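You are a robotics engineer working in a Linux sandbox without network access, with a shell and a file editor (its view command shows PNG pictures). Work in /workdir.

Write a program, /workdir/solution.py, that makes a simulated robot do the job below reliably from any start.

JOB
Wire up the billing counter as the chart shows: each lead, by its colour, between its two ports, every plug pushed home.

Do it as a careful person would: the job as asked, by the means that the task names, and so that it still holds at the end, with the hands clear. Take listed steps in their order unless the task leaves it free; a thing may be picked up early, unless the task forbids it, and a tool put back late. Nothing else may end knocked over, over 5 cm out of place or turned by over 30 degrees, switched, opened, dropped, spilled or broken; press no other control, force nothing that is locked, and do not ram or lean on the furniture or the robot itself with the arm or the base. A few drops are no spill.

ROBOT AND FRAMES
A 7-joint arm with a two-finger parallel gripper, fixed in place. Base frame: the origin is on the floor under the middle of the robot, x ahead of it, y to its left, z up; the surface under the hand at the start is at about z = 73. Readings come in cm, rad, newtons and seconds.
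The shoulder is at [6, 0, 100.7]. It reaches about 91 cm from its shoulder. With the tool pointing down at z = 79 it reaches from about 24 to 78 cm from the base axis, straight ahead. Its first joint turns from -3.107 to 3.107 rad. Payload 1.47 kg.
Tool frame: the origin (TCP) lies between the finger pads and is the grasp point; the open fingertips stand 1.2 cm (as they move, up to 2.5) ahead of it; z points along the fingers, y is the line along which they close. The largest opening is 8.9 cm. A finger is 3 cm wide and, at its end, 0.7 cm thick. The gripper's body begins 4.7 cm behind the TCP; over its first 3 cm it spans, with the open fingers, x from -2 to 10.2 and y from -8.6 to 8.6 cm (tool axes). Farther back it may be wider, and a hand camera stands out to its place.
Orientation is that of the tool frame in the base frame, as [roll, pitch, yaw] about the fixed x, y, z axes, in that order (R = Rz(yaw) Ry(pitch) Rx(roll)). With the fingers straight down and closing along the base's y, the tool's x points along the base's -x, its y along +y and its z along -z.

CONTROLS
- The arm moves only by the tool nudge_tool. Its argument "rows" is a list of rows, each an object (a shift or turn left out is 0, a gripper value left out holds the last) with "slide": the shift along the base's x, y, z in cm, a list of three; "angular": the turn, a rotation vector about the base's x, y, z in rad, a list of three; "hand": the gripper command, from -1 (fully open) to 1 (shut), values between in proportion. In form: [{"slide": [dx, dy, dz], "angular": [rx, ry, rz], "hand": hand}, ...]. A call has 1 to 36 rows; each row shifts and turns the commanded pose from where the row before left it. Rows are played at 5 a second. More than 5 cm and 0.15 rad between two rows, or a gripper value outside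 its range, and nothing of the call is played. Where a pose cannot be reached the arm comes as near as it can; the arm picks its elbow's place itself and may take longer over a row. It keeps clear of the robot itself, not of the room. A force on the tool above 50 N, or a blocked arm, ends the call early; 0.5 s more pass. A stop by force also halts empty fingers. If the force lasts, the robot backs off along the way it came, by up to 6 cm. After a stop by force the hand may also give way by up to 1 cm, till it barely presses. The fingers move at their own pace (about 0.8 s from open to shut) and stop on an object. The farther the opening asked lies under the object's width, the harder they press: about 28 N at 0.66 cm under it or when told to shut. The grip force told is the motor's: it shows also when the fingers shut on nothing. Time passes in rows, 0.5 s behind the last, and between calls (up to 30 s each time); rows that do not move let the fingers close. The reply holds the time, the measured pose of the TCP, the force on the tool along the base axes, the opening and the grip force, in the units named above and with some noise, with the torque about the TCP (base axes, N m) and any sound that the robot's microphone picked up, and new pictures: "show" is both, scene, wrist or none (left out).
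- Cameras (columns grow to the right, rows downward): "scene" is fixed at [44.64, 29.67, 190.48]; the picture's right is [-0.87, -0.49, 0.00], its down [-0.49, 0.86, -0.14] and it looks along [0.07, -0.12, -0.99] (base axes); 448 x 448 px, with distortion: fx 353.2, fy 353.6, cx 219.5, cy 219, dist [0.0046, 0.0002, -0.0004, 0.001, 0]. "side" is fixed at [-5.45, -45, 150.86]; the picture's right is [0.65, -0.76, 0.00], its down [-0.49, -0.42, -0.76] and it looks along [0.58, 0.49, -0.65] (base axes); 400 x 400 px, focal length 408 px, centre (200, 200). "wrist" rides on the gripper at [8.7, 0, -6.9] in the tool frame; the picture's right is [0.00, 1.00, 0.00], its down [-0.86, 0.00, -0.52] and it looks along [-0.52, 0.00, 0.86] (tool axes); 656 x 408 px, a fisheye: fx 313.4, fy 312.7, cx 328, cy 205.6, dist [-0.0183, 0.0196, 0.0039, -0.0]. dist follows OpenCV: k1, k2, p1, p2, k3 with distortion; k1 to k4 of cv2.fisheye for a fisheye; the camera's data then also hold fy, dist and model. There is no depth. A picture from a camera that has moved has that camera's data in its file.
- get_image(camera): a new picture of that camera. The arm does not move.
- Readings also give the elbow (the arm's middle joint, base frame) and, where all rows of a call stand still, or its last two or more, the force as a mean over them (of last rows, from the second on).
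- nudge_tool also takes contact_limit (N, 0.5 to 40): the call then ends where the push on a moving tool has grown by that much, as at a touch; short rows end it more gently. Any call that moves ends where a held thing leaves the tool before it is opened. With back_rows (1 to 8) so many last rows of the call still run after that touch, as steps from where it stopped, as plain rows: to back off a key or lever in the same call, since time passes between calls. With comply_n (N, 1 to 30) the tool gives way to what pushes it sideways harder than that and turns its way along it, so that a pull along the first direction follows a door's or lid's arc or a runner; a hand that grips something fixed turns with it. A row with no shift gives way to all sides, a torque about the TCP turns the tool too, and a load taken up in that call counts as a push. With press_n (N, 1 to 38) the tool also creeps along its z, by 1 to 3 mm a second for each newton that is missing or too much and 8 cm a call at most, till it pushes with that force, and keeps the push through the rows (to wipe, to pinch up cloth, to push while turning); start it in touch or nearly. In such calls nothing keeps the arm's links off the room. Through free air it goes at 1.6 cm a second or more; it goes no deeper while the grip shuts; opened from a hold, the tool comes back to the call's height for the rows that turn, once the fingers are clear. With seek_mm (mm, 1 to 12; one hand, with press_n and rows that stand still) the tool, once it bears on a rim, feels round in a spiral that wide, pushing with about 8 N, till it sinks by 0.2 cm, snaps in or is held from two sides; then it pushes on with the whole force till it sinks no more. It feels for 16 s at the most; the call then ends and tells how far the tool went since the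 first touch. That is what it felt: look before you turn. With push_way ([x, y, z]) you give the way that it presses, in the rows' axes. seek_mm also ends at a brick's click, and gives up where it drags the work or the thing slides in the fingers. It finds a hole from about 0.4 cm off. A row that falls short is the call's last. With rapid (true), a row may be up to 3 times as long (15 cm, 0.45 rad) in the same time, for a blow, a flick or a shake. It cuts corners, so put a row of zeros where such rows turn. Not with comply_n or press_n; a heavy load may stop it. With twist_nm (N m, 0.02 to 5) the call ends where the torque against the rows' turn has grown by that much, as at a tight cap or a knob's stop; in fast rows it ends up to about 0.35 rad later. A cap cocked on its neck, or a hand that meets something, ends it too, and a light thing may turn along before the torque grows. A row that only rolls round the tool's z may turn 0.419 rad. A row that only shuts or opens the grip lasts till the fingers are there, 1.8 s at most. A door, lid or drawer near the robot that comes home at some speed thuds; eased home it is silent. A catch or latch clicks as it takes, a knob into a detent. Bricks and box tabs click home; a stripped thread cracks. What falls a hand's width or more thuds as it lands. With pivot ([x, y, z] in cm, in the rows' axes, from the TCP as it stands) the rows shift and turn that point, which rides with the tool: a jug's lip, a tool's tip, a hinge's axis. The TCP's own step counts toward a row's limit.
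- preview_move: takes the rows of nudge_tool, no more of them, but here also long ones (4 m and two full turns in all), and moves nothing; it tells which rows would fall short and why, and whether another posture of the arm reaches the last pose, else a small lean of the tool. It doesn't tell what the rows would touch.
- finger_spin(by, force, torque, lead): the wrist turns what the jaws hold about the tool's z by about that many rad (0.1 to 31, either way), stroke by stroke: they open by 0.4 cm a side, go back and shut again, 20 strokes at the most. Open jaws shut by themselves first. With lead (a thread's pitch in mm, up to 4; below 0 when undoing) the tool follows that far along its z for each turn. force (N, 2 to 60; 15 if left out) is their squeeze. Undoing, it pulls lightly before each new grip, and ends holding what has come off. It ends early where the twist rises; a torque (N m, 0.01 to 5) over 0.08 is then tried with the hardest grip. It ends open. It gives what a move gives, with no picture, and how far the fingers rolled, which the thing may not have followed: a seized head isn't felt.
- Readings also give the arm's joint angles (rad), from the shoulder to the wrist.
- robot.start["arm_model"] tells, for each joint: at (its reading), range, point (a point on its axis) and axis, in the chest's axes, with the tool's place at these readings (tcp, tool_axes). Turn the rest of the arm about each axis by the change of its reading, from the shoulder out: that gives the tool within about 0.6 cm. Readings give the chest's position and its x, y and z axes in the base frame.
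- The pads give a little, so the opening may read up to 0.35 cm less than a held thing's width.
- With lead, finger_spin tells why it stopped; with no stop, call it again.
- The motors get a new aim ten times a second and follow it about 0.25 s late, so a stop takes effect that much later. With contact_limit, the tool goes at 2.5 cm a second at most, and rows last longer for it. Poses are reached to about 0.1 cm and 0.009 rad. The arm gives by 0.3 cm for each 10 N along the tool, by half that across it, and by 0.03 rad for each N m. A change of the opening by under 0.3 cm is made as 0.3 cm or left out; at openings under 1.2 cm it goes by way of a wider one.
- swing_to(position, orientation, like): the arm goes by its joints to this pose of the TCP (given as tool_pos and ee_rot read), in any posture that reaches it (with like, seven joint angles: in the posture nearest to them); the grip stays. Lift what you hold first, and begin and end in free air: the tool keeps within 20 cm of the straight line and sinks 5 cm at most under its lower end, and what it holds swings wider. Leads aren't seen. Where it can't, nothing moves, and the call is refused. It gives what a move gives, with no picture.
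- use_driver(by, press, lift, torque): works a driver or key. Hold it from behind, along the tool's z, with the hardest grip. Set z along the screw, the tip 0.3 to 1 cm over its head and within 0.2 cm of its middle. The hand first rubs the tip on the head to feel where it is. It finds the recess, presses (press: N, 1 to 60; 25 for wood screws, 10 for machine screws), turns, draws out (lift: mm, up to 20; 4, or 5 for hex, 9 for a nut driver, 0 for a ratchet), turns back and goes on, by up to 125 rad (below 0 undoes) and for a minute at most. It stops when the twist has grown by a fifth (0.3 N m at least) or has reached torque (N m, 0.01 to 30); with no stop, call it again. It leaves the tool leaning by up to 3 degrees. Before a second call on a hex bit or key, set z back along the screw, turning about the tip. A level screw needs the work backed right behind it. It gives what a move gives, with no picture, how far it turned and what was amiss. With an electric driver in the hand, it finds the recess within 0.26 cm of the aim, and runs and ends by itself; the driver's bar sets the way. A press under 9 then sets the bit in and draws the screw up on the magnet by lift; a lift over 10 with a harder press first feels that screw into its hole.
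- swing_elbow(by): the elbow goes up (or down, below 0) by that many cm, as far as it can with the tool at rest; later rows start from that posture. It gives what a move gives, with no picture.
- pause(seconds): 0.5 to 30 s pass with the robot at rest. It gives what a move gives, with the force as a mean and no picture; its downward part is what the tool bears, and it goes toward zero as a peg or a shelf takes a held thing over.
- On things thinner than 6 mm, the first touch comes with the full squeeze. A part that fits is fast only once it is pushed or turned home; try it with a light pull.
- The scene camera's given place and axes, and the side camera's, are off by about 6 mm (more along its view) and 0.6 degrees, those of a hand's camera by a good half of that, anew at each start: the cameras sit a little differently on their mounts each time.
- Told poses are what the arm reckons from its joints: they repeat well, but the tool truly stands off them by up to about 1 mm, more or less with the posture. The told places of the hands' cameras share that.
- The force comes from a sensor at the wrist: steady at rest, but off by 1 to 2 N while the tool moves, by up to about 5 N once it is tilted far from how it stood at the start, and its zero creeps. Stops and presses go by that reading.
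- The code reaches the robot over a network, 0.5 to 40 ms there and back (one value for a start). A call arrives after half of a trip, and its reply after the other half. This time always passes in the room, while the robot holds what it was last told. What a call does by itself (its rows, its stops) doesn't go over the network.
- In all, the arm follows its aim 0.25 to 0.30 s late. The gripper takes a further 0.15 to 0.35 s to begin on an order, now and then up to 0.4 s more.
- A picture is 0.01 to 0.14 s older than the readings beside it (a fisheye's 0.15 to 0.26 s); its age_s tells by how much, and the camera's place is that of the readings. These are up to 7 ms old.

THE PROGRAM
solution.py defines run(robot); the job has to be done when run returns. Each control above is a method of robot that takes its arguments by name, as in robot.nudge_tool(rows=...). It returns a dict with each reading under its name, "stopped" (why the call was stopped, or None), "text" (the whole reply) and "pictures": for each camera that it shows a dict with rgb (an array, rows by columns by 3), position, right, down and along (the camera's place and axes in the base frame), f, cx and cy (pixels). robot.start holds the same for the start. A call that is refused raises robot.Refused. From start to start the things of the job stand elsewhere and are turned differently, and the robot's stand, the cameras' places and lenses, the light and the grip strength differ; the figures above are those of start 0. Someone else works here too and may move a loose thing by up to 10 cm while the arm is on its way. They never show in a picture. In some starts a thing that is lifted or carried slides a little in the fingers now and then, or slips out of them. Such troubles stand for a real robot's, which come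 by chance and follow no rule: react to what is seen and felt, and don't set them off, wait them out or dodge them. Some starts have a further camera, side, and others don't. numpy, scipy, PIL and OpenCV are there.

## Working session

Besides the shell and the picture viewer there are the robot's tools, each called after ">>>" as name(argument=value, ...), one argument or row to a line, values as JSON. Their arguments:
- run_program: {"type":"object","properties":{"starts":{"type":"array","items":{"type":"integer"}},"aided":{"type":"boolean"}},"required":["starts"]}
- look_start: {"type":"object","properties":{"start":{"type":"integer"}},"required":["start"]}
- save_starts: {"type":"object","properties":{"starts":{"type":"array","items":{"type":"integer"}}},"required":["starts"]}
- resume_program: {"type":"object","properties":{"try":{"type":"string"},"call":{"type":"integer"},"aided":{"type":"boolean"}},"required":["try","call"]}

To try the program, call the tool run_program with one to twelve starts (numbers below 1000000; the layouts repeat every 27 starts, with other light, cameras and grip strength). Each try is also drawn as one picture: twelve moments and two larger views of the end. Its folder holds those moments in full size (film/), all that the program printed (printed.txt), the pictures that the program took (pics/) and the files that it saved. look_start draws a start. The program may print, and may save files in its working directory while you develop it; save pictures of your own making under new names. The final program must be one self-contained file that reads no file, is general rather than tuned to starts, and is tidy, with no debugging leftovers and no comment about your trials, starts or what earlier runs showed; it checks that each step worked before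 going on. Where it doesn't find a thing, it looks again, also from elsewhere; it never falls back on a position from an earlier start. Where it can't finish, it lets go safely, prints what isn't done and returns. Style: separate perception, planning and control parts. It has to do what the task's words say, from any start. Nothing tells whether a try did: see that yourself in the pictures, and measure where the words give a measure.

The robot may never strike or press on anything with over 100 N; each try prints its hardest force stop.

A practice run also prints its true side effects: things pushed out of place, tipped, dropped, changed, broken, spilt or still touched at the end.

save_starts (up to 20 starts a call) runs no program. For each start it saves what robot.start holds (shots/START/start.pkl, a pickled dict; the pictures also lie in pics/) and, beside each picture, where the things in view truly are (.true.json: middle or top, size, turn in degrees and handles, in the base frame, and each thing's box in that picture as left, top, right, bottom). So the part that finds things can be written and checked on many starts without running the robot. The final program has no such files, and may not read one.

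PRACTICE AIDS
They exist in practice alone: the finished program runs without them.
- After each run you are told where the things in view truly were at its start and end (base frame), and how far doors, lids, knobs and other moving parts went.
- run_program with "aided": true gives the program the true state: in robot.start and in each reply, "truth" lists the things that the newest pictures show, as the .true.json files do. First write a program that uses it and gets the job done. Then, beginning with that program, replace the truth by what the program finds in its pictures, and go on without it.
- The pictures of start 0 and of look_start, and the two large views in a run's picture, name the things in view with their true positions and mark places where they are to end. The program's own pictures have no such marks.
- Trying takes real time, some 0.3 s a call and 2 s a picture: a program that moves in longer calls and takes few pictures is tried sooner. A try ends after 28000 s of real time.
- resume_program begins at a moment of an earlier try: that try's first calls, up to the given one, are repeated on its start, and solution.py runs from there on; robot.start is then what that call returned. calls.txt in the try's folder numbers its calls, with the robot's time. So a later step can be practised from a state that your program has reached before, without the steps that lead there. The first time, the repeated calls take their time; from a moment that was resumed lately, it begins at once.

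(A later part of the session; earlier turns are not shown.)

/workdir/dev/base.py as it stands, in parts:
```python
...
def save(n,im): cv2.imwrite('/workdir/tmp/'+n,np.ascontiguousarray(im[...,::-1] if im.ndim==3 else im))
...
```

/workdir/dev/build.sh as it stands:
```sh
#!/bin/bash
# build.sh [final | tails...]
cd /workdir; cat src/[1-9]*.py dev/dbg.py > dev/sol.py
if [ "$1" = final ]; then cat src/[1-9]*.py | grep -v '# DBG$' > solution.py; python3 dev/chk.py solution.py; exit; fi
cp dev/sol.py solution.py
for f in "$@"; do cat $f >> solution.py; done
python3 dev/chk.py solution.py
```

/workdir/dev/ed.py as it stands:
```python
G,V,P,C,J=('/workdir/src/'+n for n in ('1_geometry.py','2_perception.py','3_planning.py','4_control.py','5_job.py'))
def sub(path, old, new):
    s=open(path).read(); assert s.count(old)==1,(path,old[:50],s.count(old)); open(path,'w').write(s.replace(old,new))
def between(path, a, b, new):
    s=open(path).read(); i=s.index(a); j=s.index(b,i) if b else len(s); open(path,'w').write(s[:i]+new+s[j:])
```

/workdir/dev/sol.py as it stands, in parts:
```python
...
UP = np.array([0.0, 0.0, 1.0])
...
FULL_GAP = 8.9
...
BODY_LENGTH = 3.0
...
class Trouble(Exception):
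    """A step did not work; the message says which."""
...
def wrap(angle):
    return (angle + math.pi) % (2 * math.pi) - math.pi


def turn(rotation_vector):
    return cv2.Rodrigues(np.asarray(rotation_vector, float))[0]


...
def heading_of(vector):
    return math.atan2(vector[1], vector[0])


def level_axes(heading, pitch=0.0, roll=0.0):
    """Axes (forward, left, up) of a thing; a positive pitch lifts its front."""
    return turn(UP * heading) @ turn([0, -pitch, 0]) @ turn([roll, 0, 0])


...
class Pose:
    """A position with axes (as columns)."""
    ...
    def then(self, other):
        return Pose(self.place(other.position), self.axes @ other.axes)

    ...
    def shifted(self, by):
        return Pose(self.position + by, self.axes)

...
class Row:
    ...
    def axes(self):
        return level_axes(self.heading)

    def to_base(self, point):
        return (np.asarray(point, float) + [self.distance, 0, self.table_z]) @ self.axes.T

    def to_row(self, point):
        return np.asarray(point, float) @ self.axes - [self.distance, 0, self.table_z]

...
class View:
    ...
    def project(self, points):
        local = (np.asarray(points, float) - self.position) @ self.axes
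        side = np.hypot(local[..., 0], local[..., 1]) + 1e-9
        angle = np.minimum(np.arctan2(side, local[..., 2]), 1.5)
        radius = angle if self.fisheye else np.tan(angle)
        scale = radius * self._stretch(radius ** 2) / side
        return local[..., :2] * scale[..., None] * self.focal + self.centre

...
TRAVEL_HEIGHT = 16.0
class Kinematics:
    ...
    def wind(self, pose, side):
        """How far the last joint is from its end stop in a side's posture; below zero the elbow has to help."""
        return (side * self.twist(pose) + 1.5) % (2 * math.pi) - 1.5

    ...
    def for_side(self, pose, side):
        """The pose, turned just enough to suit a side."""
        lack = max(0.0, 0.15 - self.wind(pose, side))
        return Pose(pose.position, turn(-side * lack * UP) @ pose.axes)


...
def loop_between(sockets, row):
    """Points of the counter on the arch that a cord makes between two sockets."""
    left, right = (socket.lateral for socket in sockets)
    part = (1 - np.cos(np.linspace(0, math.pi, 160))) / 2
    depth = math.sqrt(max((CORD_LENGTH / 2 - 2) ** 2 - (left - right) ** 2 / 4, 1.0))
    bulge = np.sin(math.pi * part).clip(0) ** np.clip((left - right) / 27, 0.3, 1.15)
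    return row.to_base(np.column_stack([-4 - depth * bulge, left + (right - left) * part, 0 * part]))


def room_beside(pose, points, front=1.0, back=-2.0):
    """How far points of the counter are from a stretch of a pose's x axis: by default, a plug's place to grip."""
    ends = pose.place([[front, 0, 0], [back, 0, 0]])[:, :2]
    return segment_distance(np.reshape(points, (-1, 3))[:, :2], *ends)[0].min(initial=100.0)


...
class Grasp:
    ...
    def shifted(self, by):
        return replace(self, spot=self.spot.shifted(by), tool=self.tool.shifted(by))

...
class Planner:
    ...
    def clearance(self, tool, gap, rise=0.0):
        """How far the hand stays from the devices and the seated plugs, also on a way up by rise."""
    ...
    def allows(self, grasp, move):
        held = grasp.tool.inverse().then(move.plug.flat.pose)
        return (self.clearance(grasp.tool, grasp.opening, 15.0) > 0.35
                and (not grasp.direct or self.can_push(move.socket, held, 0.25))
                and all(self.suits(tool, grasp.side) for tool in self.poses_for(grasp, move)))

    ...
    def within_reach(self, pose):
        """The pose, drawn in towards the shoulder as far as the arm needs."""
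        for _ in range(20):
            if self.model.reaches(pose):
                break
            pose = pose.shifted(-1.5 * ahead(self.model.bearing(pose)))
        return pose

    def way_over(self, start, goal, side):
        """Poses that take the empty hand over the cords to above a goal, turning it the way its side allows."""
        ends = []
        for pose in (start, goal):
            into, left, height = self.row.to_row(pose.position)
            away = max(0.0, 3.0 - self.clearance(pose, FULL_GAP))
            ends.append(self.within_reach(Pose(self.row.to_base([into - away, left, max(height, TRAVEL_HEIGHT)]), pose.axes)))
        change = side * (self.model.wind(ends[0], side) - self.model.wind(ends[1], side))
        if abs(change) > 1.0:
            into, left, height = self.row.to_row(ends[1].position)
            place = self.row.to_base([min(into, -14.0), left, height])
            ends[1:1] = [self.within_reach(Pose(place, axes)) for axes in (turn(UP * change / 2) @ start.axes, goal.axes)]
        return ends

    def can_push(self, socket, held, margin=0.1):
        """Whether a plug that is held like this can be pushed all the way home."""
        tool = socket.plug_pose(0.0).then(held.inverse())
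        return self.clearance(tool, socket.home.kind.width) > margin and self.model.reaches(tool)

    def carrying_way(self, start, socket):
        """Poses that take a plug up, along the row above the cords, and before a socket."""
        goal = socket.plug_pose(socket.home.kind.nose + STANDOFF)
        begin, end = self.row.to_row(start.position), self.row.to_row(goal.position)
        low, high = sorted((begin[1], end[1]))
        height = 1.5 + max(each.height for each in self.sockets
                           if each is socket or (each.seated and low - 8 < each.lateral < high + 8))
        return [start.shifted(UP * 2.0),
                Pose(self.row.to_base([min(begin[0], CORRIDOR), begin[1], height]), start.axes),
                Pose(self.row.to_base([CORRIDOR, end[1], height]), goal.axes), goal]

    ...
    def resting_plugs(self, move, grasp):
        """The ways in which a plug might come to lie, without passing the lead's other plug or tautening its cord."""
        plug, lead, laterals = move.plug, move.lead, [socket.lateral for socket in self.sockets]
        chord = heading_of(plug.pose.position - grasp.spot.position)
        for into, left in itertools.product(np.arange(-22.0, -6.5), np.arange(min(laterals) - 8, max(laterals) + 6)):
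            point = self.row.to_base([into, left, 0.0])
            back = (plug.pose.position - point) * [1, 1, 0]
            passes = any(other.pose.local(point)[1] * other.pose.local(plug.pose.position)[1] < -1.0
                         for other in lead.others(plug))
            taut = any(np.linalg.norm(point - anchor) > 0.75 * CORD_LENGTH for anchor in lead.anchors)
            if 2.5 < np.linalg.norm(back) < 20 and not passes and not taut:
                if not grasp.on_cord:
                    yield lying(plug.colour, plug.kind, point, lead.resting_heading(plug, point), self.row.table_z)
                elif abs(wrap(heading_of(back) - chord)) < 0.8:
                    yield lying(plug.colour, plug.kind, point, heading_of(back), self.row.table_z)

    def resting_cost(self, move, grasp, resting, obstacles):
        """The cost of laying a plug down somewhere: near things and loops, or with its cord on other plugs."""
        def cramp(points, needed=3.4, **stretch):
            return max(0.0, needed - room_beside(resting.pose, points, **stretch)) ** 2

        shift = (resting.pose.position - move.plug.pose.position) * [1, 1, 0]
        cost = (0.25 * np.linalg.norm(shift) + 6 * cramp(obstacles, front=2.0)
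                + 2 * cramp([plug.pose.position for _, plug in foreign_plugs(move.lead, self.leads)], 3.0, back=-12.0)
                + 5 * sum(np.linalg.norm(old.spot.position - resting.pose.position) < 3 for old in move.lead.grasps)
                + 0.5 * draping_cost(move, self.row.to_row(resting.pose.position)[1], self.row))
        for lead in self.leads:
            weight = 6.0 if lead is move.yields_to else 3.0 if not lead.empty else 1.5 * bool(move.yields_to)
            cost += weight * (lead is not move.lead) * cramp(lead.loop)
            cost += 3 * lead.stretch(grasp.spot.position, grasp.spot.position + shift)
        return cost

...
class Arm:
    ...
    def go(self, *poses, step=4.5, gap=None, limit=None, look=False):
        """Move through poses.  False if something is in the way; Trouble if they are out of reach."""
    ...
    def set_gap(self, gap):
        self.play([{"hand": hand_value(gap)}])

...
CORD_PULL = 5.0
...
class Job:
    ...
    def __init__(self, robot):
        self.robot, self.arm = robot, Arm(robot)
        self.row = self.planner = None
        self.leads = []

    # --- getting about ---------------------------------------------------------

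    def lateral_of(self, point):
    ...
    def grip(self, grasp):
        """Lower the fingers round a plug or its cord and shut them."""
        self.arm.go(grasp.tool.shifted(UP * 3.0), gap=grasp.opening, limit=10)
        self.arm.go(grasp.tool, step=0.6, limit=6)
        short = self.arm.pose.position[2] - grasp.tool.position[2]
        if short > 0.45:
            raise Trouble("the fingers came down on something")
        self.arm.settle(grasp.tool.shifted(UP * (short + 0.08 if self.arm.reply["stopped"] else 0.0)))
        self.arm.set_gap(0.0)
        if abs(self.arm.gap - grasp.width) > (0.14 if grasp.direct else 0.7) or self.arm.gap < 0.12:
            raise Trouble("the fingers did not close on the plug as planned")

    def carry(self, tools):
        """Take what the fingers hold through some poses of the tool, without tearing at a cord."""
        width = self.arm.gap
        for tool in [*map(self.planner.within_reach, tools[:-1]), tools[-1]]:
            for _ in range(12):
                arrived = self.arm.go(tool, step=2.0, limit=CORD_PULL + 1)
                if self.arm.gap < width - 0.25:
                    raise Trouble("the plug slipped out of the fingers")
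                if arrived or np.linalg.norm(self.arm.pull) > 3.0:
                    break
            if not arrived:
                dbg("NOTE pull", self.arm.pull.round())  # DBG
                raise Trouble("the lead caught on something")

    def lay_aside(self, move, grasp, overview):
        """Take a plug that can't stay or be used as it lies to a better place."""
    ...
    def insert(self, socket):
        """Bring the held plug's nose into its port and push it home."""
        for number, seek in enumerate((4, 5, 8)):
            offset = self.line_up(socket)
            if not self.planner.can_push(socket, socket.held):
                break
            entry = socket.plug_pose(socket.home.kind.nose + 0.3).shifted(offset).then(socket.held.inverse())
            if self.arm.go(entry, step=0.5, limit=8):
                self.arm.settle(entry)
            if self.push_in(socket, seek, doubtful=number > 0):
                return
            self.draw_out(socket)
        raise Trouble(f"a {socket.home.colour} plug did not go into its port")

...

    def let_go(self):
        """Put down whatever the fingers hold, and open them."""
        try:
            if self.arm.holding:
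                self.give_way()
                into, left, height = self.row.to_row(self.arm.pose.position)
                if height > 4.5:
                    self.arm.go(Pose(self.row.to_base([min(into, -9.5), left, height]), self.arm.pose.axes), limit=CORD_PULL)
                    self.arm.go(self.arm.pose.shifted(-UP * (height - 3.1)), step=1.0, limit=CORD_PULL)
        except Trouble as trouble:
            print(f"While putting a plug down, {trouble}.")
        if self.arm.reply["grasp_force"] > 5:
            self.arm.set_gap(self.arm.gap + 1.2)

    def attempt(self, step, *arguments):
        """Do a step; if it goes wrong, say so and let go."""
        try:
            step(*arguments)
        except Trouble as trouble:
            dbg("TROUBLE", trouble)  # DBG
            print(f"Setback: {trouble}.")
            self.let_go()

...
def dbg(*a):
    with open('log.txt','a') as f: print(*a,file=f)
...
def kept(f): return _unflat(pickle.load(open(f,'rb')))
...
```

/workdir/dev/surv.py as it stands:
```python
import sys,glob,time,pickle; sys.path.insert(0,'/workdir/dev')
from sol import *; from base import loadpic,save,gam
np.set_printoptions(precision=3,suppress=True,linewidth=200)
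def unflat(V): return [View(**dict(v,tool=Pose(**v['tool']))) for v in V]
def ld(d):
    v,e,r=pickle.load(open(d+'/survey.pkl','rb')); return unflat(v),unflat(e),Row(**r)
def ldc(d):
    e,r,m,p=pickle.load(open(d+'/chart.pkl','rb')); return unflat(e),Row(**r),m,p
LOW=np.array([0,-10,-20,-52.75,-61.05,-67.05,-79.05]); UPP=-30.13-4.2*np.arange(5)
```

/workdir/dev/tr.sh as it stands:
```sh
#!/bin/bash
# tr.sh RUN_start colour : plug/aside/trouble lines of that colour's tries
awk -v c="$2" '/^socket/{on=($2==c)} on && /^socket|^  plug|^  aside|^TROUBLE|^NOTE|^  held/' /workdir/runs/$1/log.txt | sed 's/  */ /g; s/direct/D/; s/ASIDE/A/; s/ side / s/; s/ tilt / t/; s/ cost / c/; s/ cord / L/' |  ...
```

```bash
cd /workdir/dev; python3 - <<'E'
from ed import *
between(P,'    def way_over','    def can_push','''    def way_over(self, start, goal, side):
        """Poses that take the empty hand over the cords to above a goal, turning it the way its side allows.

        A turn that needs the elbow's help comes last, when the arm is stretched and swings out without jamming.
        """
        ends = []
        for pose in (start, goal):
            into, left, height = self.row.to_row(pose.position)
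            away = max(0.0, 3.0 - self.clearance(pose, FULL_GAP))
            ends.append(self.within_reach(Pose(self.row.to_base([into - away, left, max(height, TRAVEL_HEIGHT)]), pose.axes)))
        change = side * (self.model.wind(ends[0], side) - self.model.wind(ends[1], side))
        if abs(change) > 1.0:
            into, left, height = self.row.to_row(ends[1].position)
            place = self.row.to_base([min(into, -14.0), left, height])
            ends[1:1] = [self.within_reach(Pose(place, axes)) for axes in (turn(UP * change / 2) @ start.axes, goal.axes)]
        return [self.model.for_side(pose, side) for pose in ends]

''')
sub(P,"** np.clip((left - right) / 27, 0.3, 1.15)","** np.interp(left - right, (8.0, 18.5, 31.0), (0.15, 0.68, 1.15))")
sub(P,'''        chord = heading_of(plug.pose.position - grasp.spot.position)
        for into, left in itertools.product(np.arange(-22.0, -6.5), np.arange(min(laterals) - 8, max(laterals) + 6)):
''','''        chord = plug.pose.position - grasp.spot.position
        veer, deepest = 1.4 if np.linalg.norm(chord) < 5.2 else 0.8, -28.0 if grasp.on_cord else -22.0
        for into, left in itertools.product(np.arange(deepest, -6.5), np.arange(min(laterals) - 8, max(laterals) + 6)):
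''')
sub(P,"elif abs(wrap(heading_of(back) - chord)) < 0.8:","elif abs(wrap(heading_of(back) - heading_of(chord))) < veer:")
sub(P,'''        """The cost of laying a plug down somewhere: near things and loops, or with its cord on other plugs."""''','''        """The cost of laying a plug down near things and loops, with its cord on plugs, or by dragging other cords."""''')
sub(P,'''        cost = (0.25 * np.linalg.norm(shift) + 6 * cramp(obstacles, front=2.0)
''','''        drags = room_beside(move.plug.pose, obstacles, -1.5, -4.0) < 0.6 and shift @ move.plug.pose.axes[:, 0] < 1.0
        cost = (0.25 * np.linalg.norm(shift) + 6 * cramp(obstacles, front=2.0) + 10 * drags
''')
sub(P,'''    def carrying_way''','''    def pushing_hold(self, socket, held):
        """The hold by which to push a plug home, or None.  If its nose is tipped up, the port may level it a little."""
        tip = np.array([BODY_LENGTH / 2 + socket.home.kind.nose, 0, 0])
        holds = (held.then(Pose(tip - axes @ tip, axes)) for axes in (level_axes(0.0, -slant) for slant in (0, 0.08, 0.16)))
        return next((hold for hold in holds if self.can_push(socket, hold)), None)

    def carrying_way''')
sub(J,'''            if not self.planner.can_push(socket, socket.held):
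                break
''','''            hold = self.planner.pushing_hold(socket, socket.held)
            if hold is None:
                break
            socket.held = hold
''')
sub(J,'''        self.leads = []

''','''        self.leads = []
        self.trail = []  # the poses by which the thing in the fingers was brought from the counter

''')
sub(J,'''        """Lower the fingers round a plug or its cord and shut them."""
''','''        """Lower the fingers round a plug or its cord and shut them."""
        self.trail = []
''')
sub(J,'''                raise Trouble("the lead caught on something")
''','''                raise Trouble("the lead caught on something")
            self.trail.append(tool)
''')
between(J,'    def let_go','    def attempt','''    def lower(self):
        """Put down what the fingers hold, clear of the devices."""
        into, left, height = self.row.to_row(self.arm.pose.position)
        if height > 4.5:
            self.arm.go(Pose(self.row.to_base([min(into, -9.0), left, height]), self.arm.pose.axes), limit=CORD_PULL)
            self.arm.go(self.arm.pose.shifted(-UP * (height - 3.1)), step=1.0, limit=CORD_PULL)

    def let_go(self):
        """Take whatever the fingers hold back to where it lay, or else down to the counter, and open them."""
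        for step in (self.give_way, partial(self.carry, self.trail[::-1]), self.lower):
            try:
                if self.arm.holding:
                    step()
            except Trouble as trouble:
                dbg("NOTE letgo", trouble)  # DBG
                print(f"While putting a plug down, {trouble}.")
        if self.arm.reply["grasp_force"] > 5:
            self.arm.set_gap(self.arm.gap + 1.2)

''')
sub(J,"        for tool in [*map(self.planner.within_reach, tools[:-1]), tools[-1]]:","        for tool in [*map(self.planner.within_reach, tools[:-1]), *tools[-1:]]:")
E
cd ..; bash dev/build.sh
```

```text
unused ['load_state']
```

>>> run_program(
  starts=[15,21,22,23,24,25,26],
)

```text
start 15: the program ran to its end; ended at 1179 s after 447 calls; force stops 0; side effects: none; picture: runs/028_start15/film.png
truly, at the start (base frame, cm): yellow lead middle [13.3, 53.9, 73.4]; yellow plug middle [15.4, 67.9, 73.7], turned -26.0 degrees; yellow plug middle [22.2, 65.3, 73.7], turned -23.0 degrees; blue lead middle [15.2, 49.9, 73.4]; blue plug middle [24.5, 60.5, 73.7], turned -51.0 degrees; blue plug middle [28.4, 54.6, 73.6], turned -56.0 degrees; purple lead middle [32.2, 31.6, 73.3]; purple plug middle [33.6, 45.6, 73.6], turned -20.0 degrees; purple plug middle [40.4, 43.1, 73.6], turned -20.0 degrees; green lead middle [41.7, 19.1, 73.3]; green plug middle [41.2, 33.2, 73.7], turned -18.0 degrees; green plug middle [48.3, 31.8, 73.7], turned -13.0 degrees; red lead middle [41.9, 12.1, 73.4]; red plug middle [49.0, 24.2, 73.7], turned -37.0 degrees; red plug middle [53.9, 19.4, 73.7], turned -47.0 degrees; orange lead middle [54.3, -5.0, 73.3]
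truly, at the end (base frame, cm): yellow lead middle [25.9, 49.4, 76.8]; yellow plug middle [25.2, 66.9, 77.0], turned -45.0 degrees; yellow plug middle [42.4, 49.7, 83.4], turned -45.0 degrees; blue lead middle [22.0, 55.3, 76.4]; blue plug middle [18.0, 73.8, 76.9], turned -45.0 degrees; blue plug middle [39.3, 52.6, 83.4], turned -45.0 degrees; purple lead middle [30.1, 44.1, 76.8]; purple plug middle [32.2, 59.6, 76.9], turned -43.0 degrees; purple plug middle [45.2, 46.6, 83.3], turned -45.0 degrees; green lead middle [48.3, 24.8, 74.5]; green plug middle [55.4, 36.7, 77.0], turned -45.0 degrees; green plug middle [61.3, 30.9, 77.0], turned -45.0 degrees; red lead middle [55.1, 22.7, 76.8]; red plug middle [51.2, 40.7, 83.4], turned -45.0 degrees; red plug middle [73.8, 18.0, 77.0], turned -46.0 degrees; orange lead middle [48.3, 27.4, 76.4]
All plugs are home.

start 21: the program ran to its end; ended at 1492 s after 568 calls; force stops 0; side effects: none; picture: runs/028_start21/film.png
truly, at the start (base frame, cm): yellow lead middle [38.1, 50.1, 73.3]; yellow plug middle [51.3, 55.6, 73.7], turned -82.0 degrees; yellow plug middle [52.3, 48.4, 73.7], turned -82.0 degrees; blue lead middle [33.0, 38.7, 73.3]; blue plug middle [46.3, 43.2, 73.6], turned -86.0 degrees; blue plug middle [46.8, 36.0, 73.6], turned -86.0 degrees; purple lead middle [33.1, 26.0, 73.3]; purple plug middle [46.4, 21.2, 73.6], turned -125.0 degrees; purple plug middle [42.3, 15.3, 73.6], turned -125.0 degrees; green lead middle [32.5, 2.6, 73.3]; green plug middle [45.5, 8.3, 73.7], turned -81.0 degrees; green plug middle [46.7, 1.2, 73.7], turned -81.0 degrees; red lead middle [31.8, -16.2, 73.3]; red plug middle [42.0, -6.6, 73.7], turned -62.0 degrees; red plug middle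 [45.5, -12.9, 73.7], turned -62.0 degrees; orange lead middle [30.5, -29.6, 73.3]
truly, at the end (base frame, cm): yellow lead middle [40.2, 30.7, 76.3]; yellow plug middle [45.6, 42.5, 74.1], turned -43.0 degrees; yellow plug middle [55.1, 20.3, 83.4], turned -92.0 degrees; blue lead middle [44.6, 37.3, 76.3]; blue plug middle [54.8, 54.3, 76.9], turned -86.0 degrees; blue plug middle [54.9, 24.4, 83.3], turned -90.0 degrees; purple lead middle [42.6, 24.4, 76.7]; purple plug middle [54.9, 34.5, 77.0], turned -89.0 degrees; purple plug middle [54.9, 16.0, 83.4], turned -90.0 degrees; green lead middle [41.6, -2.6, 74.6]; green plug middle [55.1, 1.8, 77.0], turned -90.0 degrees; green plug middle [55.1, -6.5, 77.0], turned -90.0 degrees; red lead middle [45.1, -7.8, 76.6]; red plug middle [55.0, 7.6, 83.4], turned -90.0 degrees; red plug middle [54.9, -24.5, 76.9], turned -91.0 degrees; orange lead middle [43.2, 0.2, 76.9]
Setback: the lead caught on something.
Setback: the fingers did not close on the plug as planned.
Setback: the fingers did not close on the plug as planned.
Setback: the fingers did not close on the plug as planned.
Setback: the fingers did not close on the plug as planned.
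Setback: the fingers did not close on the plug as planned.
Plugs that are not home: 1 yellow

start 22: the program ran to its end; ended at 1418 s after 499 calls; force stops 0; side effects: none; picture: runs/028_start22/film.png
truly, at the start (base frame, cm): yellow lead middle [33.0, 39.1, 73.3]; yellow plug middle [47.0, 36.3, 73.7], turned -116.0 degrees; yellow plug middle [43.9, 29.8, 73.7], turned -116.0 degrees; blue lead middle [37.1, 23.0, 73.3]; blue plug middle [51.2, 22.5, 73.6], turned -107.0 degrees; blue plug middle [49.1, 15.6, 73.6], turned -107.0 degrees; purple lead middle [35.7, 2.4, 73.3]; purple plug middle [48.3, 9.0, 73.6], turned -75.0 degrees; purple plug middle [49.6, 2.0, 73.6], turned -78.0 degrees; green lead middle [39.5, -8.3, 73.3]; green plug middle [53.5, -3.4, 73.7], turned -77.0 degrees; green plug middle [52.9, -10.3, 73.7], turned -90.0 degrees; red lead middle [39.3, -30.3, 73.3]; red plug middle [50.6, -23.8, 73.7], turned -63.0 degrees; red plug middle [54.0, -30.2, 73.7], turned -62.0 degrees; orange lead middle [32.8, -40.6, 73.3]
truly, at the end (base frame, cm): yellow lead middle [48.2, 16.6, 76.8]; yellow plug middle [60.1, 29.5, 76.9], turned -89.0 degrees; yellow plug middle [60.1, 5.2, 83.4], turned -90.0 degrees; blue lead middle [49.7, 23.9, 76.4]; blue plug middle [59.9, 39.5, 77.0], turned -90.0 degrees; blue plug middle [59.9, 9.4, 83.3], turned -90.0 degrees; purple lead middle [47.5, 9.6, 76.9]; purple plug middle [59.9, 19.5, 76.9], turned -89.0 degrees; purple plug middle [59.9, 1.0, 83.3], turned -90.0 degrees; green lead middle [46.7, -16.9, 74.6]; green plug middle [60.1, -13.2, 77.0], turned -90.0 degrees; green plug middle [60.1, -21.5, 77.0], turned -90.0 degrees; red lead middle [50.0, -22.2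, 76.8]; red plug middle [60.0, -7.4, 83.4], turned -90.0 degrees; red plug middle [59.9, -39.4, 76.9], turned -91.0 degrees; orange lead middle [48.4, -15.0, 76.6]
Setback: the plug sits badly between the fingers.
Setback: the plug sits badly between the fingers.
All plugs are home.

start 23: the program ran to its end; ended at 1122 s after 421 calls; force stops 0; side effects: none; picture: runs/028_start23/film.png
truly, at the start (base frame, cm): yellow lead middle [33.8, 46.6, 73.3]; yellow plug middle [46.8, 52.5, 73.7], turned -80.0 degrees; yellow plug middle [48.0, 45.4, 73.7], turned -80.0 degrees; blue lead middle [44.5, 39.7, 73.3]; blue plug middle [58.7, 42.6, 73.6], turned -99.0 degrees; blue plug middle [57.6, 35.5, 73.6], turned -99.0 degrees; purple lead middle [43.3, 20.3, 73.3]; purple plug middle [57.0, 23.5, 73.6], turned -91.0 degrees; purple plug middle [56.8, 16.3, 73.6], turned -91.0 degrees; green lead middle [38.8, 9.7, 73.3]; green plug middle [53.0, 8.4, 73.7], turned -110.0 degrees; green plug middle [50.6, 1.7, 73.7], turned -110.0 degrees; red lead middle [39.0, -17.3, 73.3]; red plug middle [50.1, -8.7, 73.7], turned -68.0 degrees; red plug middle [52.9, -15.4, 73.7], turned -67.0 degrees; orange lead middle [30.2, -26.0, 73.3]
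truly, at the end (base frame, cm): yellow lead middle [48.2, 26.7, 76.7]; yellow plug middle [60.1, 39.5, 77.0], turned -88.0 degrees; yellow plug middle [60.1, 15.3, 83.4], turned -91.0 degrees; blue lead middle [49.5, 33.5, 76.6]; blue plug middle [59.9, 49.5, 77.0], turned -89.0 degrees; blue plug middle [59.9, 19.4, 83.4], turned -90.0 degrees; purple lead middle [47.6, 19.5, 76.7]; purple plug middle [59.9, 29.5, 77.0], turned -90.0 degrees; purple plug middle [59.9, 11.0, 83.3], turned -90.0 degrees; green lead middle [46.6, -7.9, 74.9]; green plug middle [60.1, -3.2, 77.0], turned -90.0 degrees; green plug middle [60.1, -11.5, 77.0], turned -90.0 degrees; red lead middle [50.6, -12.3, 76.2]; red plug middle [59.9, 2.7, 83.4], turned -94.0 degrees; red plug middle [60.0, -29.4, 77.0], turned -91.0 degrees; orange lead middle [48.1, -4.8, 77.1]
All plugs are home.

start 24: the program ran to its end; ended at 1690 s after 600 calls; force stops 0; side effects: none; picture: runs/028_start24/film.png
truly, at the start (base frame, cm): yellow lead middle [50.1, 26.2, 73.4]; yellow plug middle [59.9, 36.6, 73.7], turned -57.0 degrees; yellow plug middle [63.8, 30.5, 73.7], turned -57.0 degrees; blue lead middle [45.5, 19.4, 73.4]; blue plug middle [59.4, 21.5, 73.7], turned -97.0 degrees; blue plug middle [58.6, 14.3, 73.6], turned -96.0 degrees; purple lead middle [44.1, -1.1, 73.3]; purple plug middle [56.0, 6.5, 73.6], turned -72.0 degrees; purple plug middle [58.2, -0.3, 73.6], turned -72.0 degrees; green lead middle [46.7, -14.8, 73.4]; green plug middle [58.1, -7.0, 73.7], turned -64.0 degrees; green plug middle [61.3, -13.5, 73.7], turned -64.0 degrees; red lead middle [31.8, -16.9, 73.1]; red plug middle [45.8, -15.2, 73.7], turned -98.0 degrees; red plug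 middle [44.8, -22.4, 73.7], turned -98.0 degrees; orange lead middle [48.9, -32.1, 73.3]
truly, at the end (base frame, cm): yellow lead middle [50.5, 21.4, 75.0]; yellow plug middle [58.9, 34.0, 73.8], turned -157.0 degrees; yellow plug middle [57.5, 20.2, 74.1], turned -104.0 degrees; blue lead middle [54.0, 18.6, 77.7]; blue plug middle [64.9, 34.5, 77.0], turned -89.0 degrees; blue plug middle [64.9, 4.5, 83.4], turned -92.0 degrees; purple lead middle [52.6, 4.4, 76.7]; purple plug middle [64.9, 14.5, 77.0], turned -90.0 degrees; purple plug middle [64.9, -4.0, 83.3], turned -90.0 degrees; green lead middle [51.8, -22.2, 75.2]; green plug middle [65.1, -18.2, 77.0], turned -90.0 degrees; green plug middle [65.1, -26.6, 77.0], turned -88.0 degrees; red lead middle [55.2, -26.6, 77.0]; red plug middle [65.0, -12.4, 83.4], turned -90.0 degrees; red plug middle [64.9, -44.4, 76.9], turned -91.0 degrees; orange lead middle [53.6, -21.6, 77.0]
Setback: the fingers did not close on the plug as planned.
Setback: the fingers did not close on the plug as planned.
Setback: the fingers did not close on the plug as planned.
Setback: the fingers did not close on the plug as planned.
Setback: the fingers did not close on the plug as planned.
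Setback: the fingers did not close on the plug as planned.
Plugs that are not home: 2 yellow

start 25: the program ran to its end; ended at 1052 s after 414 calls; force stops 0; side effects: none; picture: runs/028_start25/film.png
truly, at the start (base frame, cm): yellow lead middle [27.2, 37.9, 73.3]; yellow plug middle [40.8, 33.4, 73.7], turned -123.0 degrees; yellow plug middle [36.9, 27.4, 73.7], turned -123.0 degrees; blue lead middle [31.0, 23.3, 73.3]; blue plug middle [44.9, 20.8, 73.6], turned -115.0 degrees; blue plug middle [41.8, 14.3, 73.6], turned -115.0 degrees; purple lead middle [34.0, 11.0, 73.3]; purple plug middle [48.8, 10.5, 73.6], turned -125.0 degrees; purple plug middle [44.6, 4.6, 73.6], turned -125.0 degrees; green lead middle [30.5, -16.1, 73.3]; green plug middle [44.2, -12.1, 73.7], turned -88.0 degrees; green plug middle [44.5, -19.3, 73.7], turned -88.0 degrees; red lead middle [31.3, -26.8, 73.3]; red plug middle [45.5, -28.2, 73.7], turned -111.0 degrees; red plug middle [42.8, -34.8, 73.7], turned -112.0 degrees; orange lead middle [34.3, -50.4, 73.3]
truly, at the end (base frame, cm): yellow lead middle [43.3, 11.6, 76.7]; yellow plug middle [55.1, 24.5, 76.9], turned -90.0 degrees; yellow plug middle [55.1, 0.2, 83.4], turned -90.0 degrees; blue lead middle [44.8, 19.0, 76.1]; blue plug middle [54.9, 34.5, 77.0], turned -89.0 degrees; blue plug middle [54.9, 4.4, 83.3], turned -91.0 degrees; purple lead middle [43.5, 1.8, 76.6]; purple plug middle [54.9, 14.5, 77.0], turned -90.0 degrees; purple plug middle [54.9, -4.0, 83.3], turned -90.0 degrees; green lead middle [41.9, -22.6, 74.4]; green plug middle [55.1, -18.2, 77.0], turned -90.0 degrees; green plug middle [55.1, -26.5, 77.0], turned -90.0 degrees; red lead middle [45.1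, -27.8, 76.5]; red plug middle [54.9, -12.4, 83.3], turned -90.0 degrees; red plug middle [55.0, -44.4, 77.0], turned -91.0 degrees; orange lead middle [43.2, -19.7, 76.9]
All plugs are home.

start 26: the program ran to its end; ended at 1700 s after 600 calls; force stops 0; side effects: none; picture: runs/028_start26/film.png
truly, at the start (base frame, cm): yellow lead middle [34.8, 36.0, 73.4]; yellow plug middle [48.4, 40.0, 73.7], turned -89.0 degrees; yellow plug middle [48.7, 32.8, 73.7], turned -88.0 degrees; blue lead middle [42.1, 29.3, 73.3]; blue plug middle [56.2, 28.2, 73.6], turned -109.0 degrees; blue plug middle [53.8, 21.4, 73.6], turned -109.0 degrees; purple lead middle [34.8, 6.7, 73.3]; purple plug middle [48.7, 9.3, 73.6], turned -94.0 degrees; purple plug middle [48.2, 2.1, 73.6], turned -94.0 degrees; green lead middle [40.0, -10.0, 73.3]; green plug middle [54.3, -9.2, 73.7], turned -100.0 degrees; green plug middle [52.8, -16.2, 73.7], turned -104.0 degrees; red lead middle [38.6, -19.4, 73.3]; red plug middle [52.2, -20.8, 73.7], turned -111.0 degrees; red plug middle [50.5, -27.4, 73.7], turned -116.0 degrees; orange lead middle [40.1, -36.7, 73.3]
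truly, at the end (base frame, cm): yellow lead middle [48.2, 16.7, 76.8]; yellow plug middle [60.1, 29.5, 77.0], turned -90.0 degrees; yellow plug middle [60.1, 5.3, 83.4], turned -91.0 degrees; blue lead middle [49.6, 23.5, 76.5]; blue plug middle [59.9, 39.5, 77.0], turned -89.0 degrees; blue plug middle [59.9, 9.4, 83.3], turned -90.0 degrees; purple lead middle [47.5, 10.0, 76.9]; purple plug middle [59.9, 19.4, 77.0], turned -87.0 degrees; purple plug middle [59.9, 1.1, 83.3], turned -92.0 degrees; green lead middle [46.8, -17.8, 74.4]; green plug middle [60.1, -13.2, 77.0], turned -90.0 degrees; green plug middle [60.1, -21.5, 77.0], turned -90.0 degrees; red lead middle [49.9, -22.8, 77.0]; red plug middle [59.9, -7.4, 83.5], turned -89.0 degrees; red plug middle [60.0, -39.4, 77.0], turned -91.0 degrees; orange lead middle [48.2, -15.0, 76.9]
Setback: a orange plug did not go into its port.
Setback: a orange plug did not go into its port.
All plugs are home.
```

```bash
cd /workdir; python3 dev/sm.py 028; bash dev/tr.sh 028_start21 yellow | grep -v "^ held" | tail -42
```

```text
15 S15/12 gr.21+ gr.25+ re~ re.16+ re~ re.19+ or.26+ or.25+ BL~ pu.19+ pu.26+ YE~ bl.19+ bl.26+ ye.21+ ye.20+ ch [-0.06 0.06 f0.85]
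21 S15/12 pu.20+ pu.19+ RE~ gr.18+ gr.20+ re.26+ re.18+ or.24+ or.18+ YE~ bl.20+ bl.22+ ye.21+ ye~{pull [4. 1. 1.]}!(caught on something) ye~ ye~!(plug as planned) ye~ ye~ ye!(plug as planned) ye!(plug as planned) ye~ ye!(plug as planned) ye~ ye~ ye!(plug as planned) ch [-0.06 0.09 f0.86]
22 S16/12 gr.19+ gr.20+ re.16+ re.18+ or.%!(between the fingers) or---.%!(between the fingers) or---.%28+ or~ or..19+ YE~ bl.27+ bl.s19+ pu.27+ pu%26+ ye.21+ ye.20+ ch [-0.09 0.45 f0.83]
23 S15/12 pu.18+ pu.19+ ye.19+ ye.19+ bl~ bl~ bl.20+ bl~ bl.20+ re.16+ re.21+ gr.19+ gr.15+ or.19+ or.s19+ ch [-0.05 0.02 f0.88]
24 S15/12 BL~ pu.17+ pu.19+ bl.19+ bl.25+ ye~ ye!(plug as planned) ye~ RE~ gr.24+ gr.26+ RE~ or.25+ or~ or.12+ re.20+ re~ re.18+ ye!(plug as planned) ye~ ye!(plug as planned) ye~ ye!(plug as planned) ye~ ye!(plug as planned) ye~ ye!(plug as planned) ch [-0.07 0.03 f0.88]
25 S16/12 bl.26+ bl.19+ pu.19+ pu~ pu%s39+ ye.16+ ye.17+ RE~ gr.20+ gr.22+ or.s1+ or.20+ re.18+ re%21+ ch [-0.03 0.04 f0.89]
26 S16/12 BL~ pu.18+ pu..26+ YE~ bl.17+ bl.19+ ye.20+ ye.19+ RE~ gr.18+ gr.20+ or.19+ or...!(into its port) or---~ or...!(into its port) OR~ re.19+ re~ re.34+ or---.36+ ch [-0.07 0.05 f0.88]
socket yellow 1 try 3 1016.3
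 plug [-3.29 48.66] 1.19 0.82 L36 -> 45 A c11.4 at -4.3 w0.4 o1.6 s1 t0.00 k 77
 plug [-3.06 49.2 ] 1.09 0.79 L36 -> 45 A c11.8 at -5.2 w0.4 o1.6 s1 t0.00 k 78
 aside to [-9. 42.67] 0.83 c3.8 turn -0.06
TROUBLE the fingers did not close on the plug as planned
socket yellow 1 try 4 1057.2
 plug [-3.95 50.47] 1.44 0.82 L36 -> 45 A c11.6 at -4.3 w0.4 o1.6 s1 t0.20 k 79
 plug [-3.7 51.25] 1.33 0.76 L36 -> 45 A c16.4 at -5.9 w0.4 o1.6 s1 t0.00 k 80
 plug [-3.64 50.58] 1.48 0.83 L36 -> 45 A c16.4 at -4.9 w0.4 o1.6 s1 t0.00 k 81
 aside to [-9. 42.67] 0.98 c14.3 turn 0.09
socket yellow 1 try 5 1113.5
 plug [-6.3 39.93] 0.8 0.86 L36 -> 45 D c1.7 at -0.6 w1.7 o3.3 s1 t0.25 k 83
 plug [-6.34 40.53] -2.56 0.72 L0 -> 45 A c9.2 at 0.0 w1.7 o3.3 s1 t0.25 k 84
 aside to [-9. 41.67] -2.92 c22.5 turn -0.01
socket yellow 1 try 6 1156.9
 plug [-9. 41.14] 0.72 0.86 L36 -> 45 D c1.4 at -0.6 w1.7 o3.3 s1 t0.25 k 86
 plug [-8.85 41.58] 0.63 0.73 L36 -> 45 D c1.4 at -0.6 w1.7 o3.3 s1 t0.25 k 87
TROUBLE the fingers did not close on the plug as planned
socket yellow 1 try 7 1186.9
 plug [-9.04 40.57] 0.73 0.77 L36 -> 45 D c2.0 at -0.8 w1.7 o3.3 s1 t0.43 k 88
 plug [-8.92 40.92] 0.73 0.78 L36 -> 45 D c2.2 at -1.2 w1.7 o3.3 s1 t0.43 k 89
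TROUBLE the fingers did not close on the plug as planned
socket yellow 1 try 8 1219.3
 plug [-8.99 41.35] 0.77 0.75 L36 -> 45 A c6.0 at -0.6 w1.7 o3.3 s1 t0.25 k 90
 plug [-8.96 41.67] 0.76 0.79 L36 -> 45 A c6.0 at -0.6 w1.7 o3.3 s1 t0.25 k 91
 aside to [-8. 37.67] 0.65 c5.9 turn -0.46
socket yellow 1 try 9 1263.0
 plug [-7.21 38.19] 0.38 0.82 L36 -> 45 D c1.4 at -0.6 w1.7 o3.3 s1 t0.25 k 93
 plug [-7.09 38.35] 0.38 0.8 L36 -> 45 D c1.4 at -0.6 w1.7 o3.3 s1 t0.25 k 94
TROUBLE the fingers did not close on the plug as planned
socket yellow 1 try 10 1292.8
 plug [-7.03 38.79] 0.44 0.8 L36 -> 45 A c5.8 at -0.4 w1.7 o3.3 s1 t0.43 k 95
 plug [-6.8 39.05] 0.45 0.79 L36 -> 45 A c5.8 at -0.4 w1.7 o3.3 s1 t0.43 k 96
 aside to [-12. 37.67] 0.77 c3.5 turn -0.03
socket yellow 1 try 11 1336.8
 plug [-8.83 40.06] 0.61 0.77 L36 -> 45 A c5.8 at -0.4 w1.7 o3.3 s1 t0.43 k 98
 plug [-8.67 40.39] 0.61 0.79 L36 -> 45 A c6.2 at -0.8 w1.7 o3.3 s1 t0.43 k 99
 aside to [-13. 39.67] 0.86 c7.8 turn -0.1
socket yellow 1 try 12 1377.4
 plug [-11.05 41.72] 0.78 0.83 L36 -> 45 D c1.5 at -0.4 w1.7 o3.3 s1 t0.43 k 101
 plug [-10.89 42.02] 0.78 0.79 L36 -> 45 D c1.5 at -0.4 w1.7 o3.3 s1 t0.43 k 102
TROUBLE the fingers did not close on the plug as planned
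```

```bash
cd /workdir/dev; python3 seq.py 4 028_start21:yellow:0:8 028_start24:yellow:0:8 && echo ok
```

```text
ok
```

View /workdir/tmp/s.png

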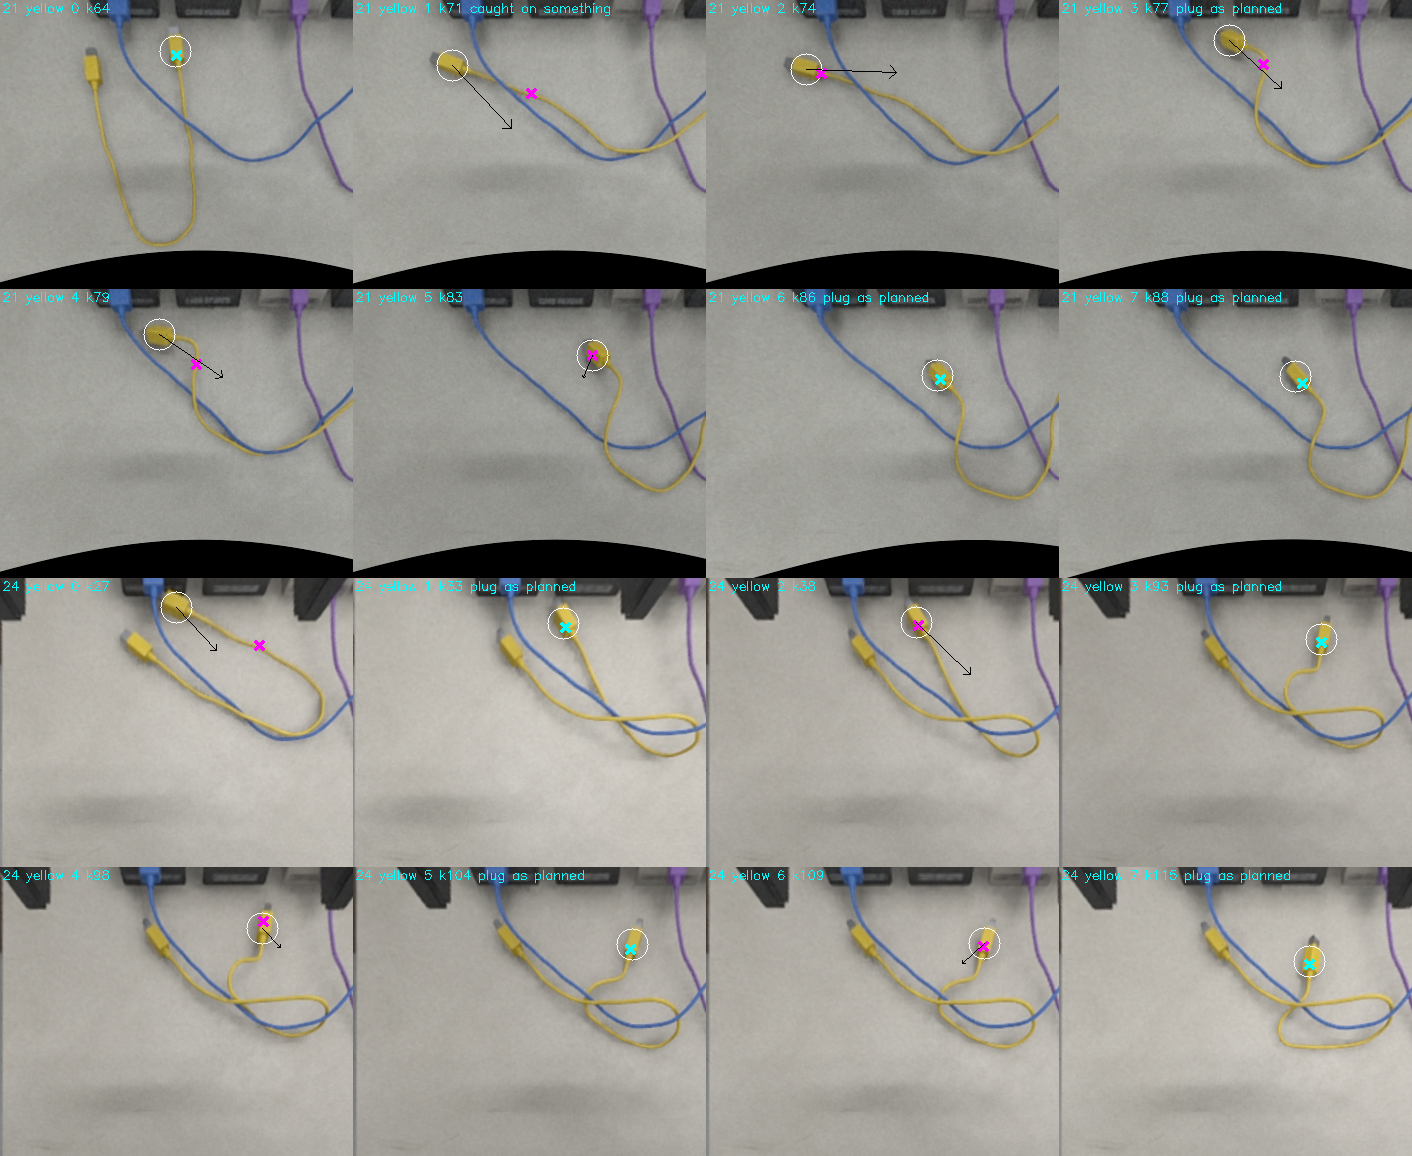

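```bash
cd /workdir; for s in 21 24; do grep -B1 "TROUBLE the fingers did not" runs/028_start$s/log.txt | grep play | sed 's/.*F\[/F[/'; echo; done; cd dev; python3 - <<'E'
from surv import *
from t_plug import draw
ims=[]
for run,ks in (('028_start21',(75,76,78,84,87,94,102)),('028_start24',(32,37,97,108,119))):
    for k in ks:
        f=glob.glob(f'/workdir/runs/{run}/k{k:03d}_*.pkl')[0]; o=kept(f); v=o[0]
        p=[x for x in o[1:] if isinstance(x,Plug)]
        c=v.project(p[0].pose.position) if p else v.project(v.tool.position)
        R=50; x,y=np.int32(np.clip(c,R,[656-R,408-R]))
        im=cv2.resize(gam(v.rgb)[y-R:y+R,x-R:x+R],None,fx=3,fy=3,interpolation=cv2.INTER_CUBIC)[::-1,::-1].copy()
        cv2.putText(im,f'{run[9:]} {k}',(5,15),0,0.5,(255,255,0),1); ims.append(im)
save('s.png',np.vstack([np.hstack(ims[i:i+4]) for i in range(0,12,4)]))
E
```

```text
F[0.8 1.1 1.3] g0.0  
F[0.8 1.  0.3] g2.24  
F[1.  1.1 1.2] g1.52  
F[1.3 0.8 0.6] g1.52  
F[1.  0.8 1. ] g1.52  

F[-0.1 -0.2  1. ] g1.47  
F[-0.3  0.   1.6] g1.54  
F[-0.3  0.   1. ] g1.47  
F[-0.3  0.3  1.2] g2.24  
F[-0.3  0.3  0.9] g1.47  
F[-0.5  0.3  0.5] g2.27  
```

View /workdir/tmp/s.png

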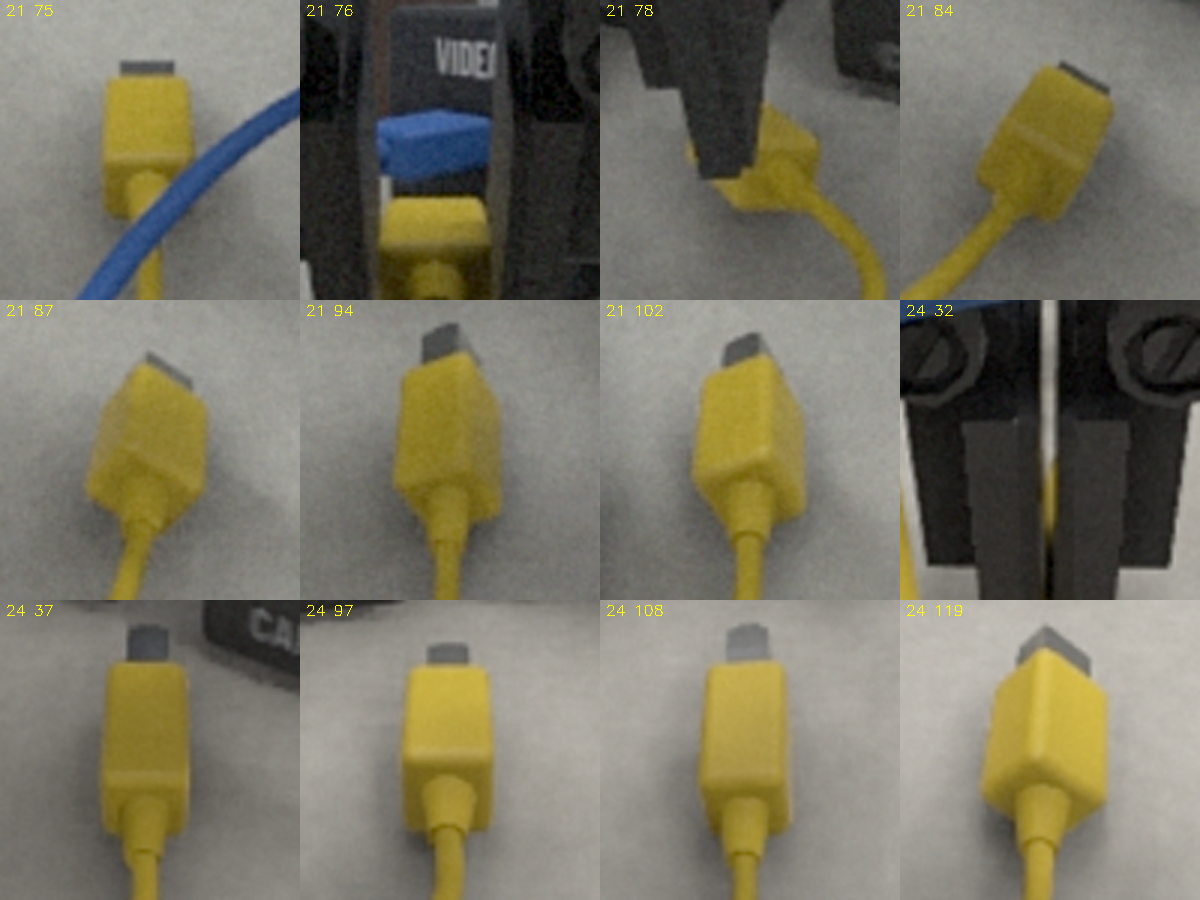

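```bash
cd /workdir/dev; python3 seq.py 4 028_start15:red:0:1 028_start15:red:2:3 028_start23:blue:0:2 028_start23:blue:3:4 028_start24:orange:1:2 028_start24:red:1:2 028_start25:purple:1:2 028_start26:orange:1:4 028_start22:orange:0:1 && echo ok; bash tr.sh 028_start22 orange | grep "held\|TROU"; bash tr.sh 028_start26 orange | grep "held\|TROU"
```

```text
ok
 held [0.06 0. ] drop 0.06 pitch 0.02 fit 0.80 port [ 0.01 -0.03] 0.77 k 28
 held [-0.01 -1.11] drop -2.06 pitch -0.40 fit 0.73 port [-0.03 -0.04] 0.84 k 29
TROUBLE the plug sits badly between the fingers
 held [0.04 0.03] drop 0.02 pitch -0.00 fit 0.70 port [ 0.01 -0.03] 0.69 k 38
 held [-0.02 -1.31] drop -2.11 pitch -0.34 fit 0.68 port [-0.01 -0.05] 0.81 k 39
TROUBLE the plug sits badly between the fingers
 held [ 0.03 -0.01] drop -0.02 pitch -0.00 fit 0.69 port [-0.07 0.08] 0.8 k 48
 held [ 0.03 -0.19] drop -0.42 pitch -0.09 fit 0.77 port [-0.04 0.07] 0.81 k 49
 held [0.07 0.06] drop 0.05 pitch -0.00 fit 0.78 port [-0.03 0. ] 0.83 k 56
 held [ 0.01 -0.15] drop -0.22 pitch -0.03 fit 0.76 port [-0.01 0.01] 0.89 k 57
 held [ 0.04 -0.01] drop 0.08 pitch 0.04 fit 0.72 port [ 0.02 -0.04] 0.8 k 63
 held [0.08 0.05] drop 0.17 pitch 0.05 fit 0.75 port [0.02 0.01] 0.81 k 67
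 held [ 0. -0.01] drop 0.04 pitch 0.02 fit 0.78 port [0.02 0.01] 0.84 k 68
 held [-0.02 -0.03] drop 0.02 pitch 0.02 fit 0.74 port [ 0.01 -0. ] 0.83 k 69
TROUBLE a orange plug did not go into its port
 held [0.09 0.02] drop 0.03 pitch 0.00 fit 0.78 port [ 0.01 -0.01] 0.68 k 78
 held [-0.03 -0.02] drop -0.05 pitch -0.01 fit 0.76 port [0. 0.01] 0.71 k 79
 held [ 0.01 -0.09] drop -0.22 pitch -0.06 fit 0.77 port [0.01 0.01] 0.77 k 80
TROUBLE a orange plug did not go into its port
 held [0.09 0.16] drop -0.07 pitch -0.09 fit 0.76 port [0.02 0.01] 0.87 k 103
```

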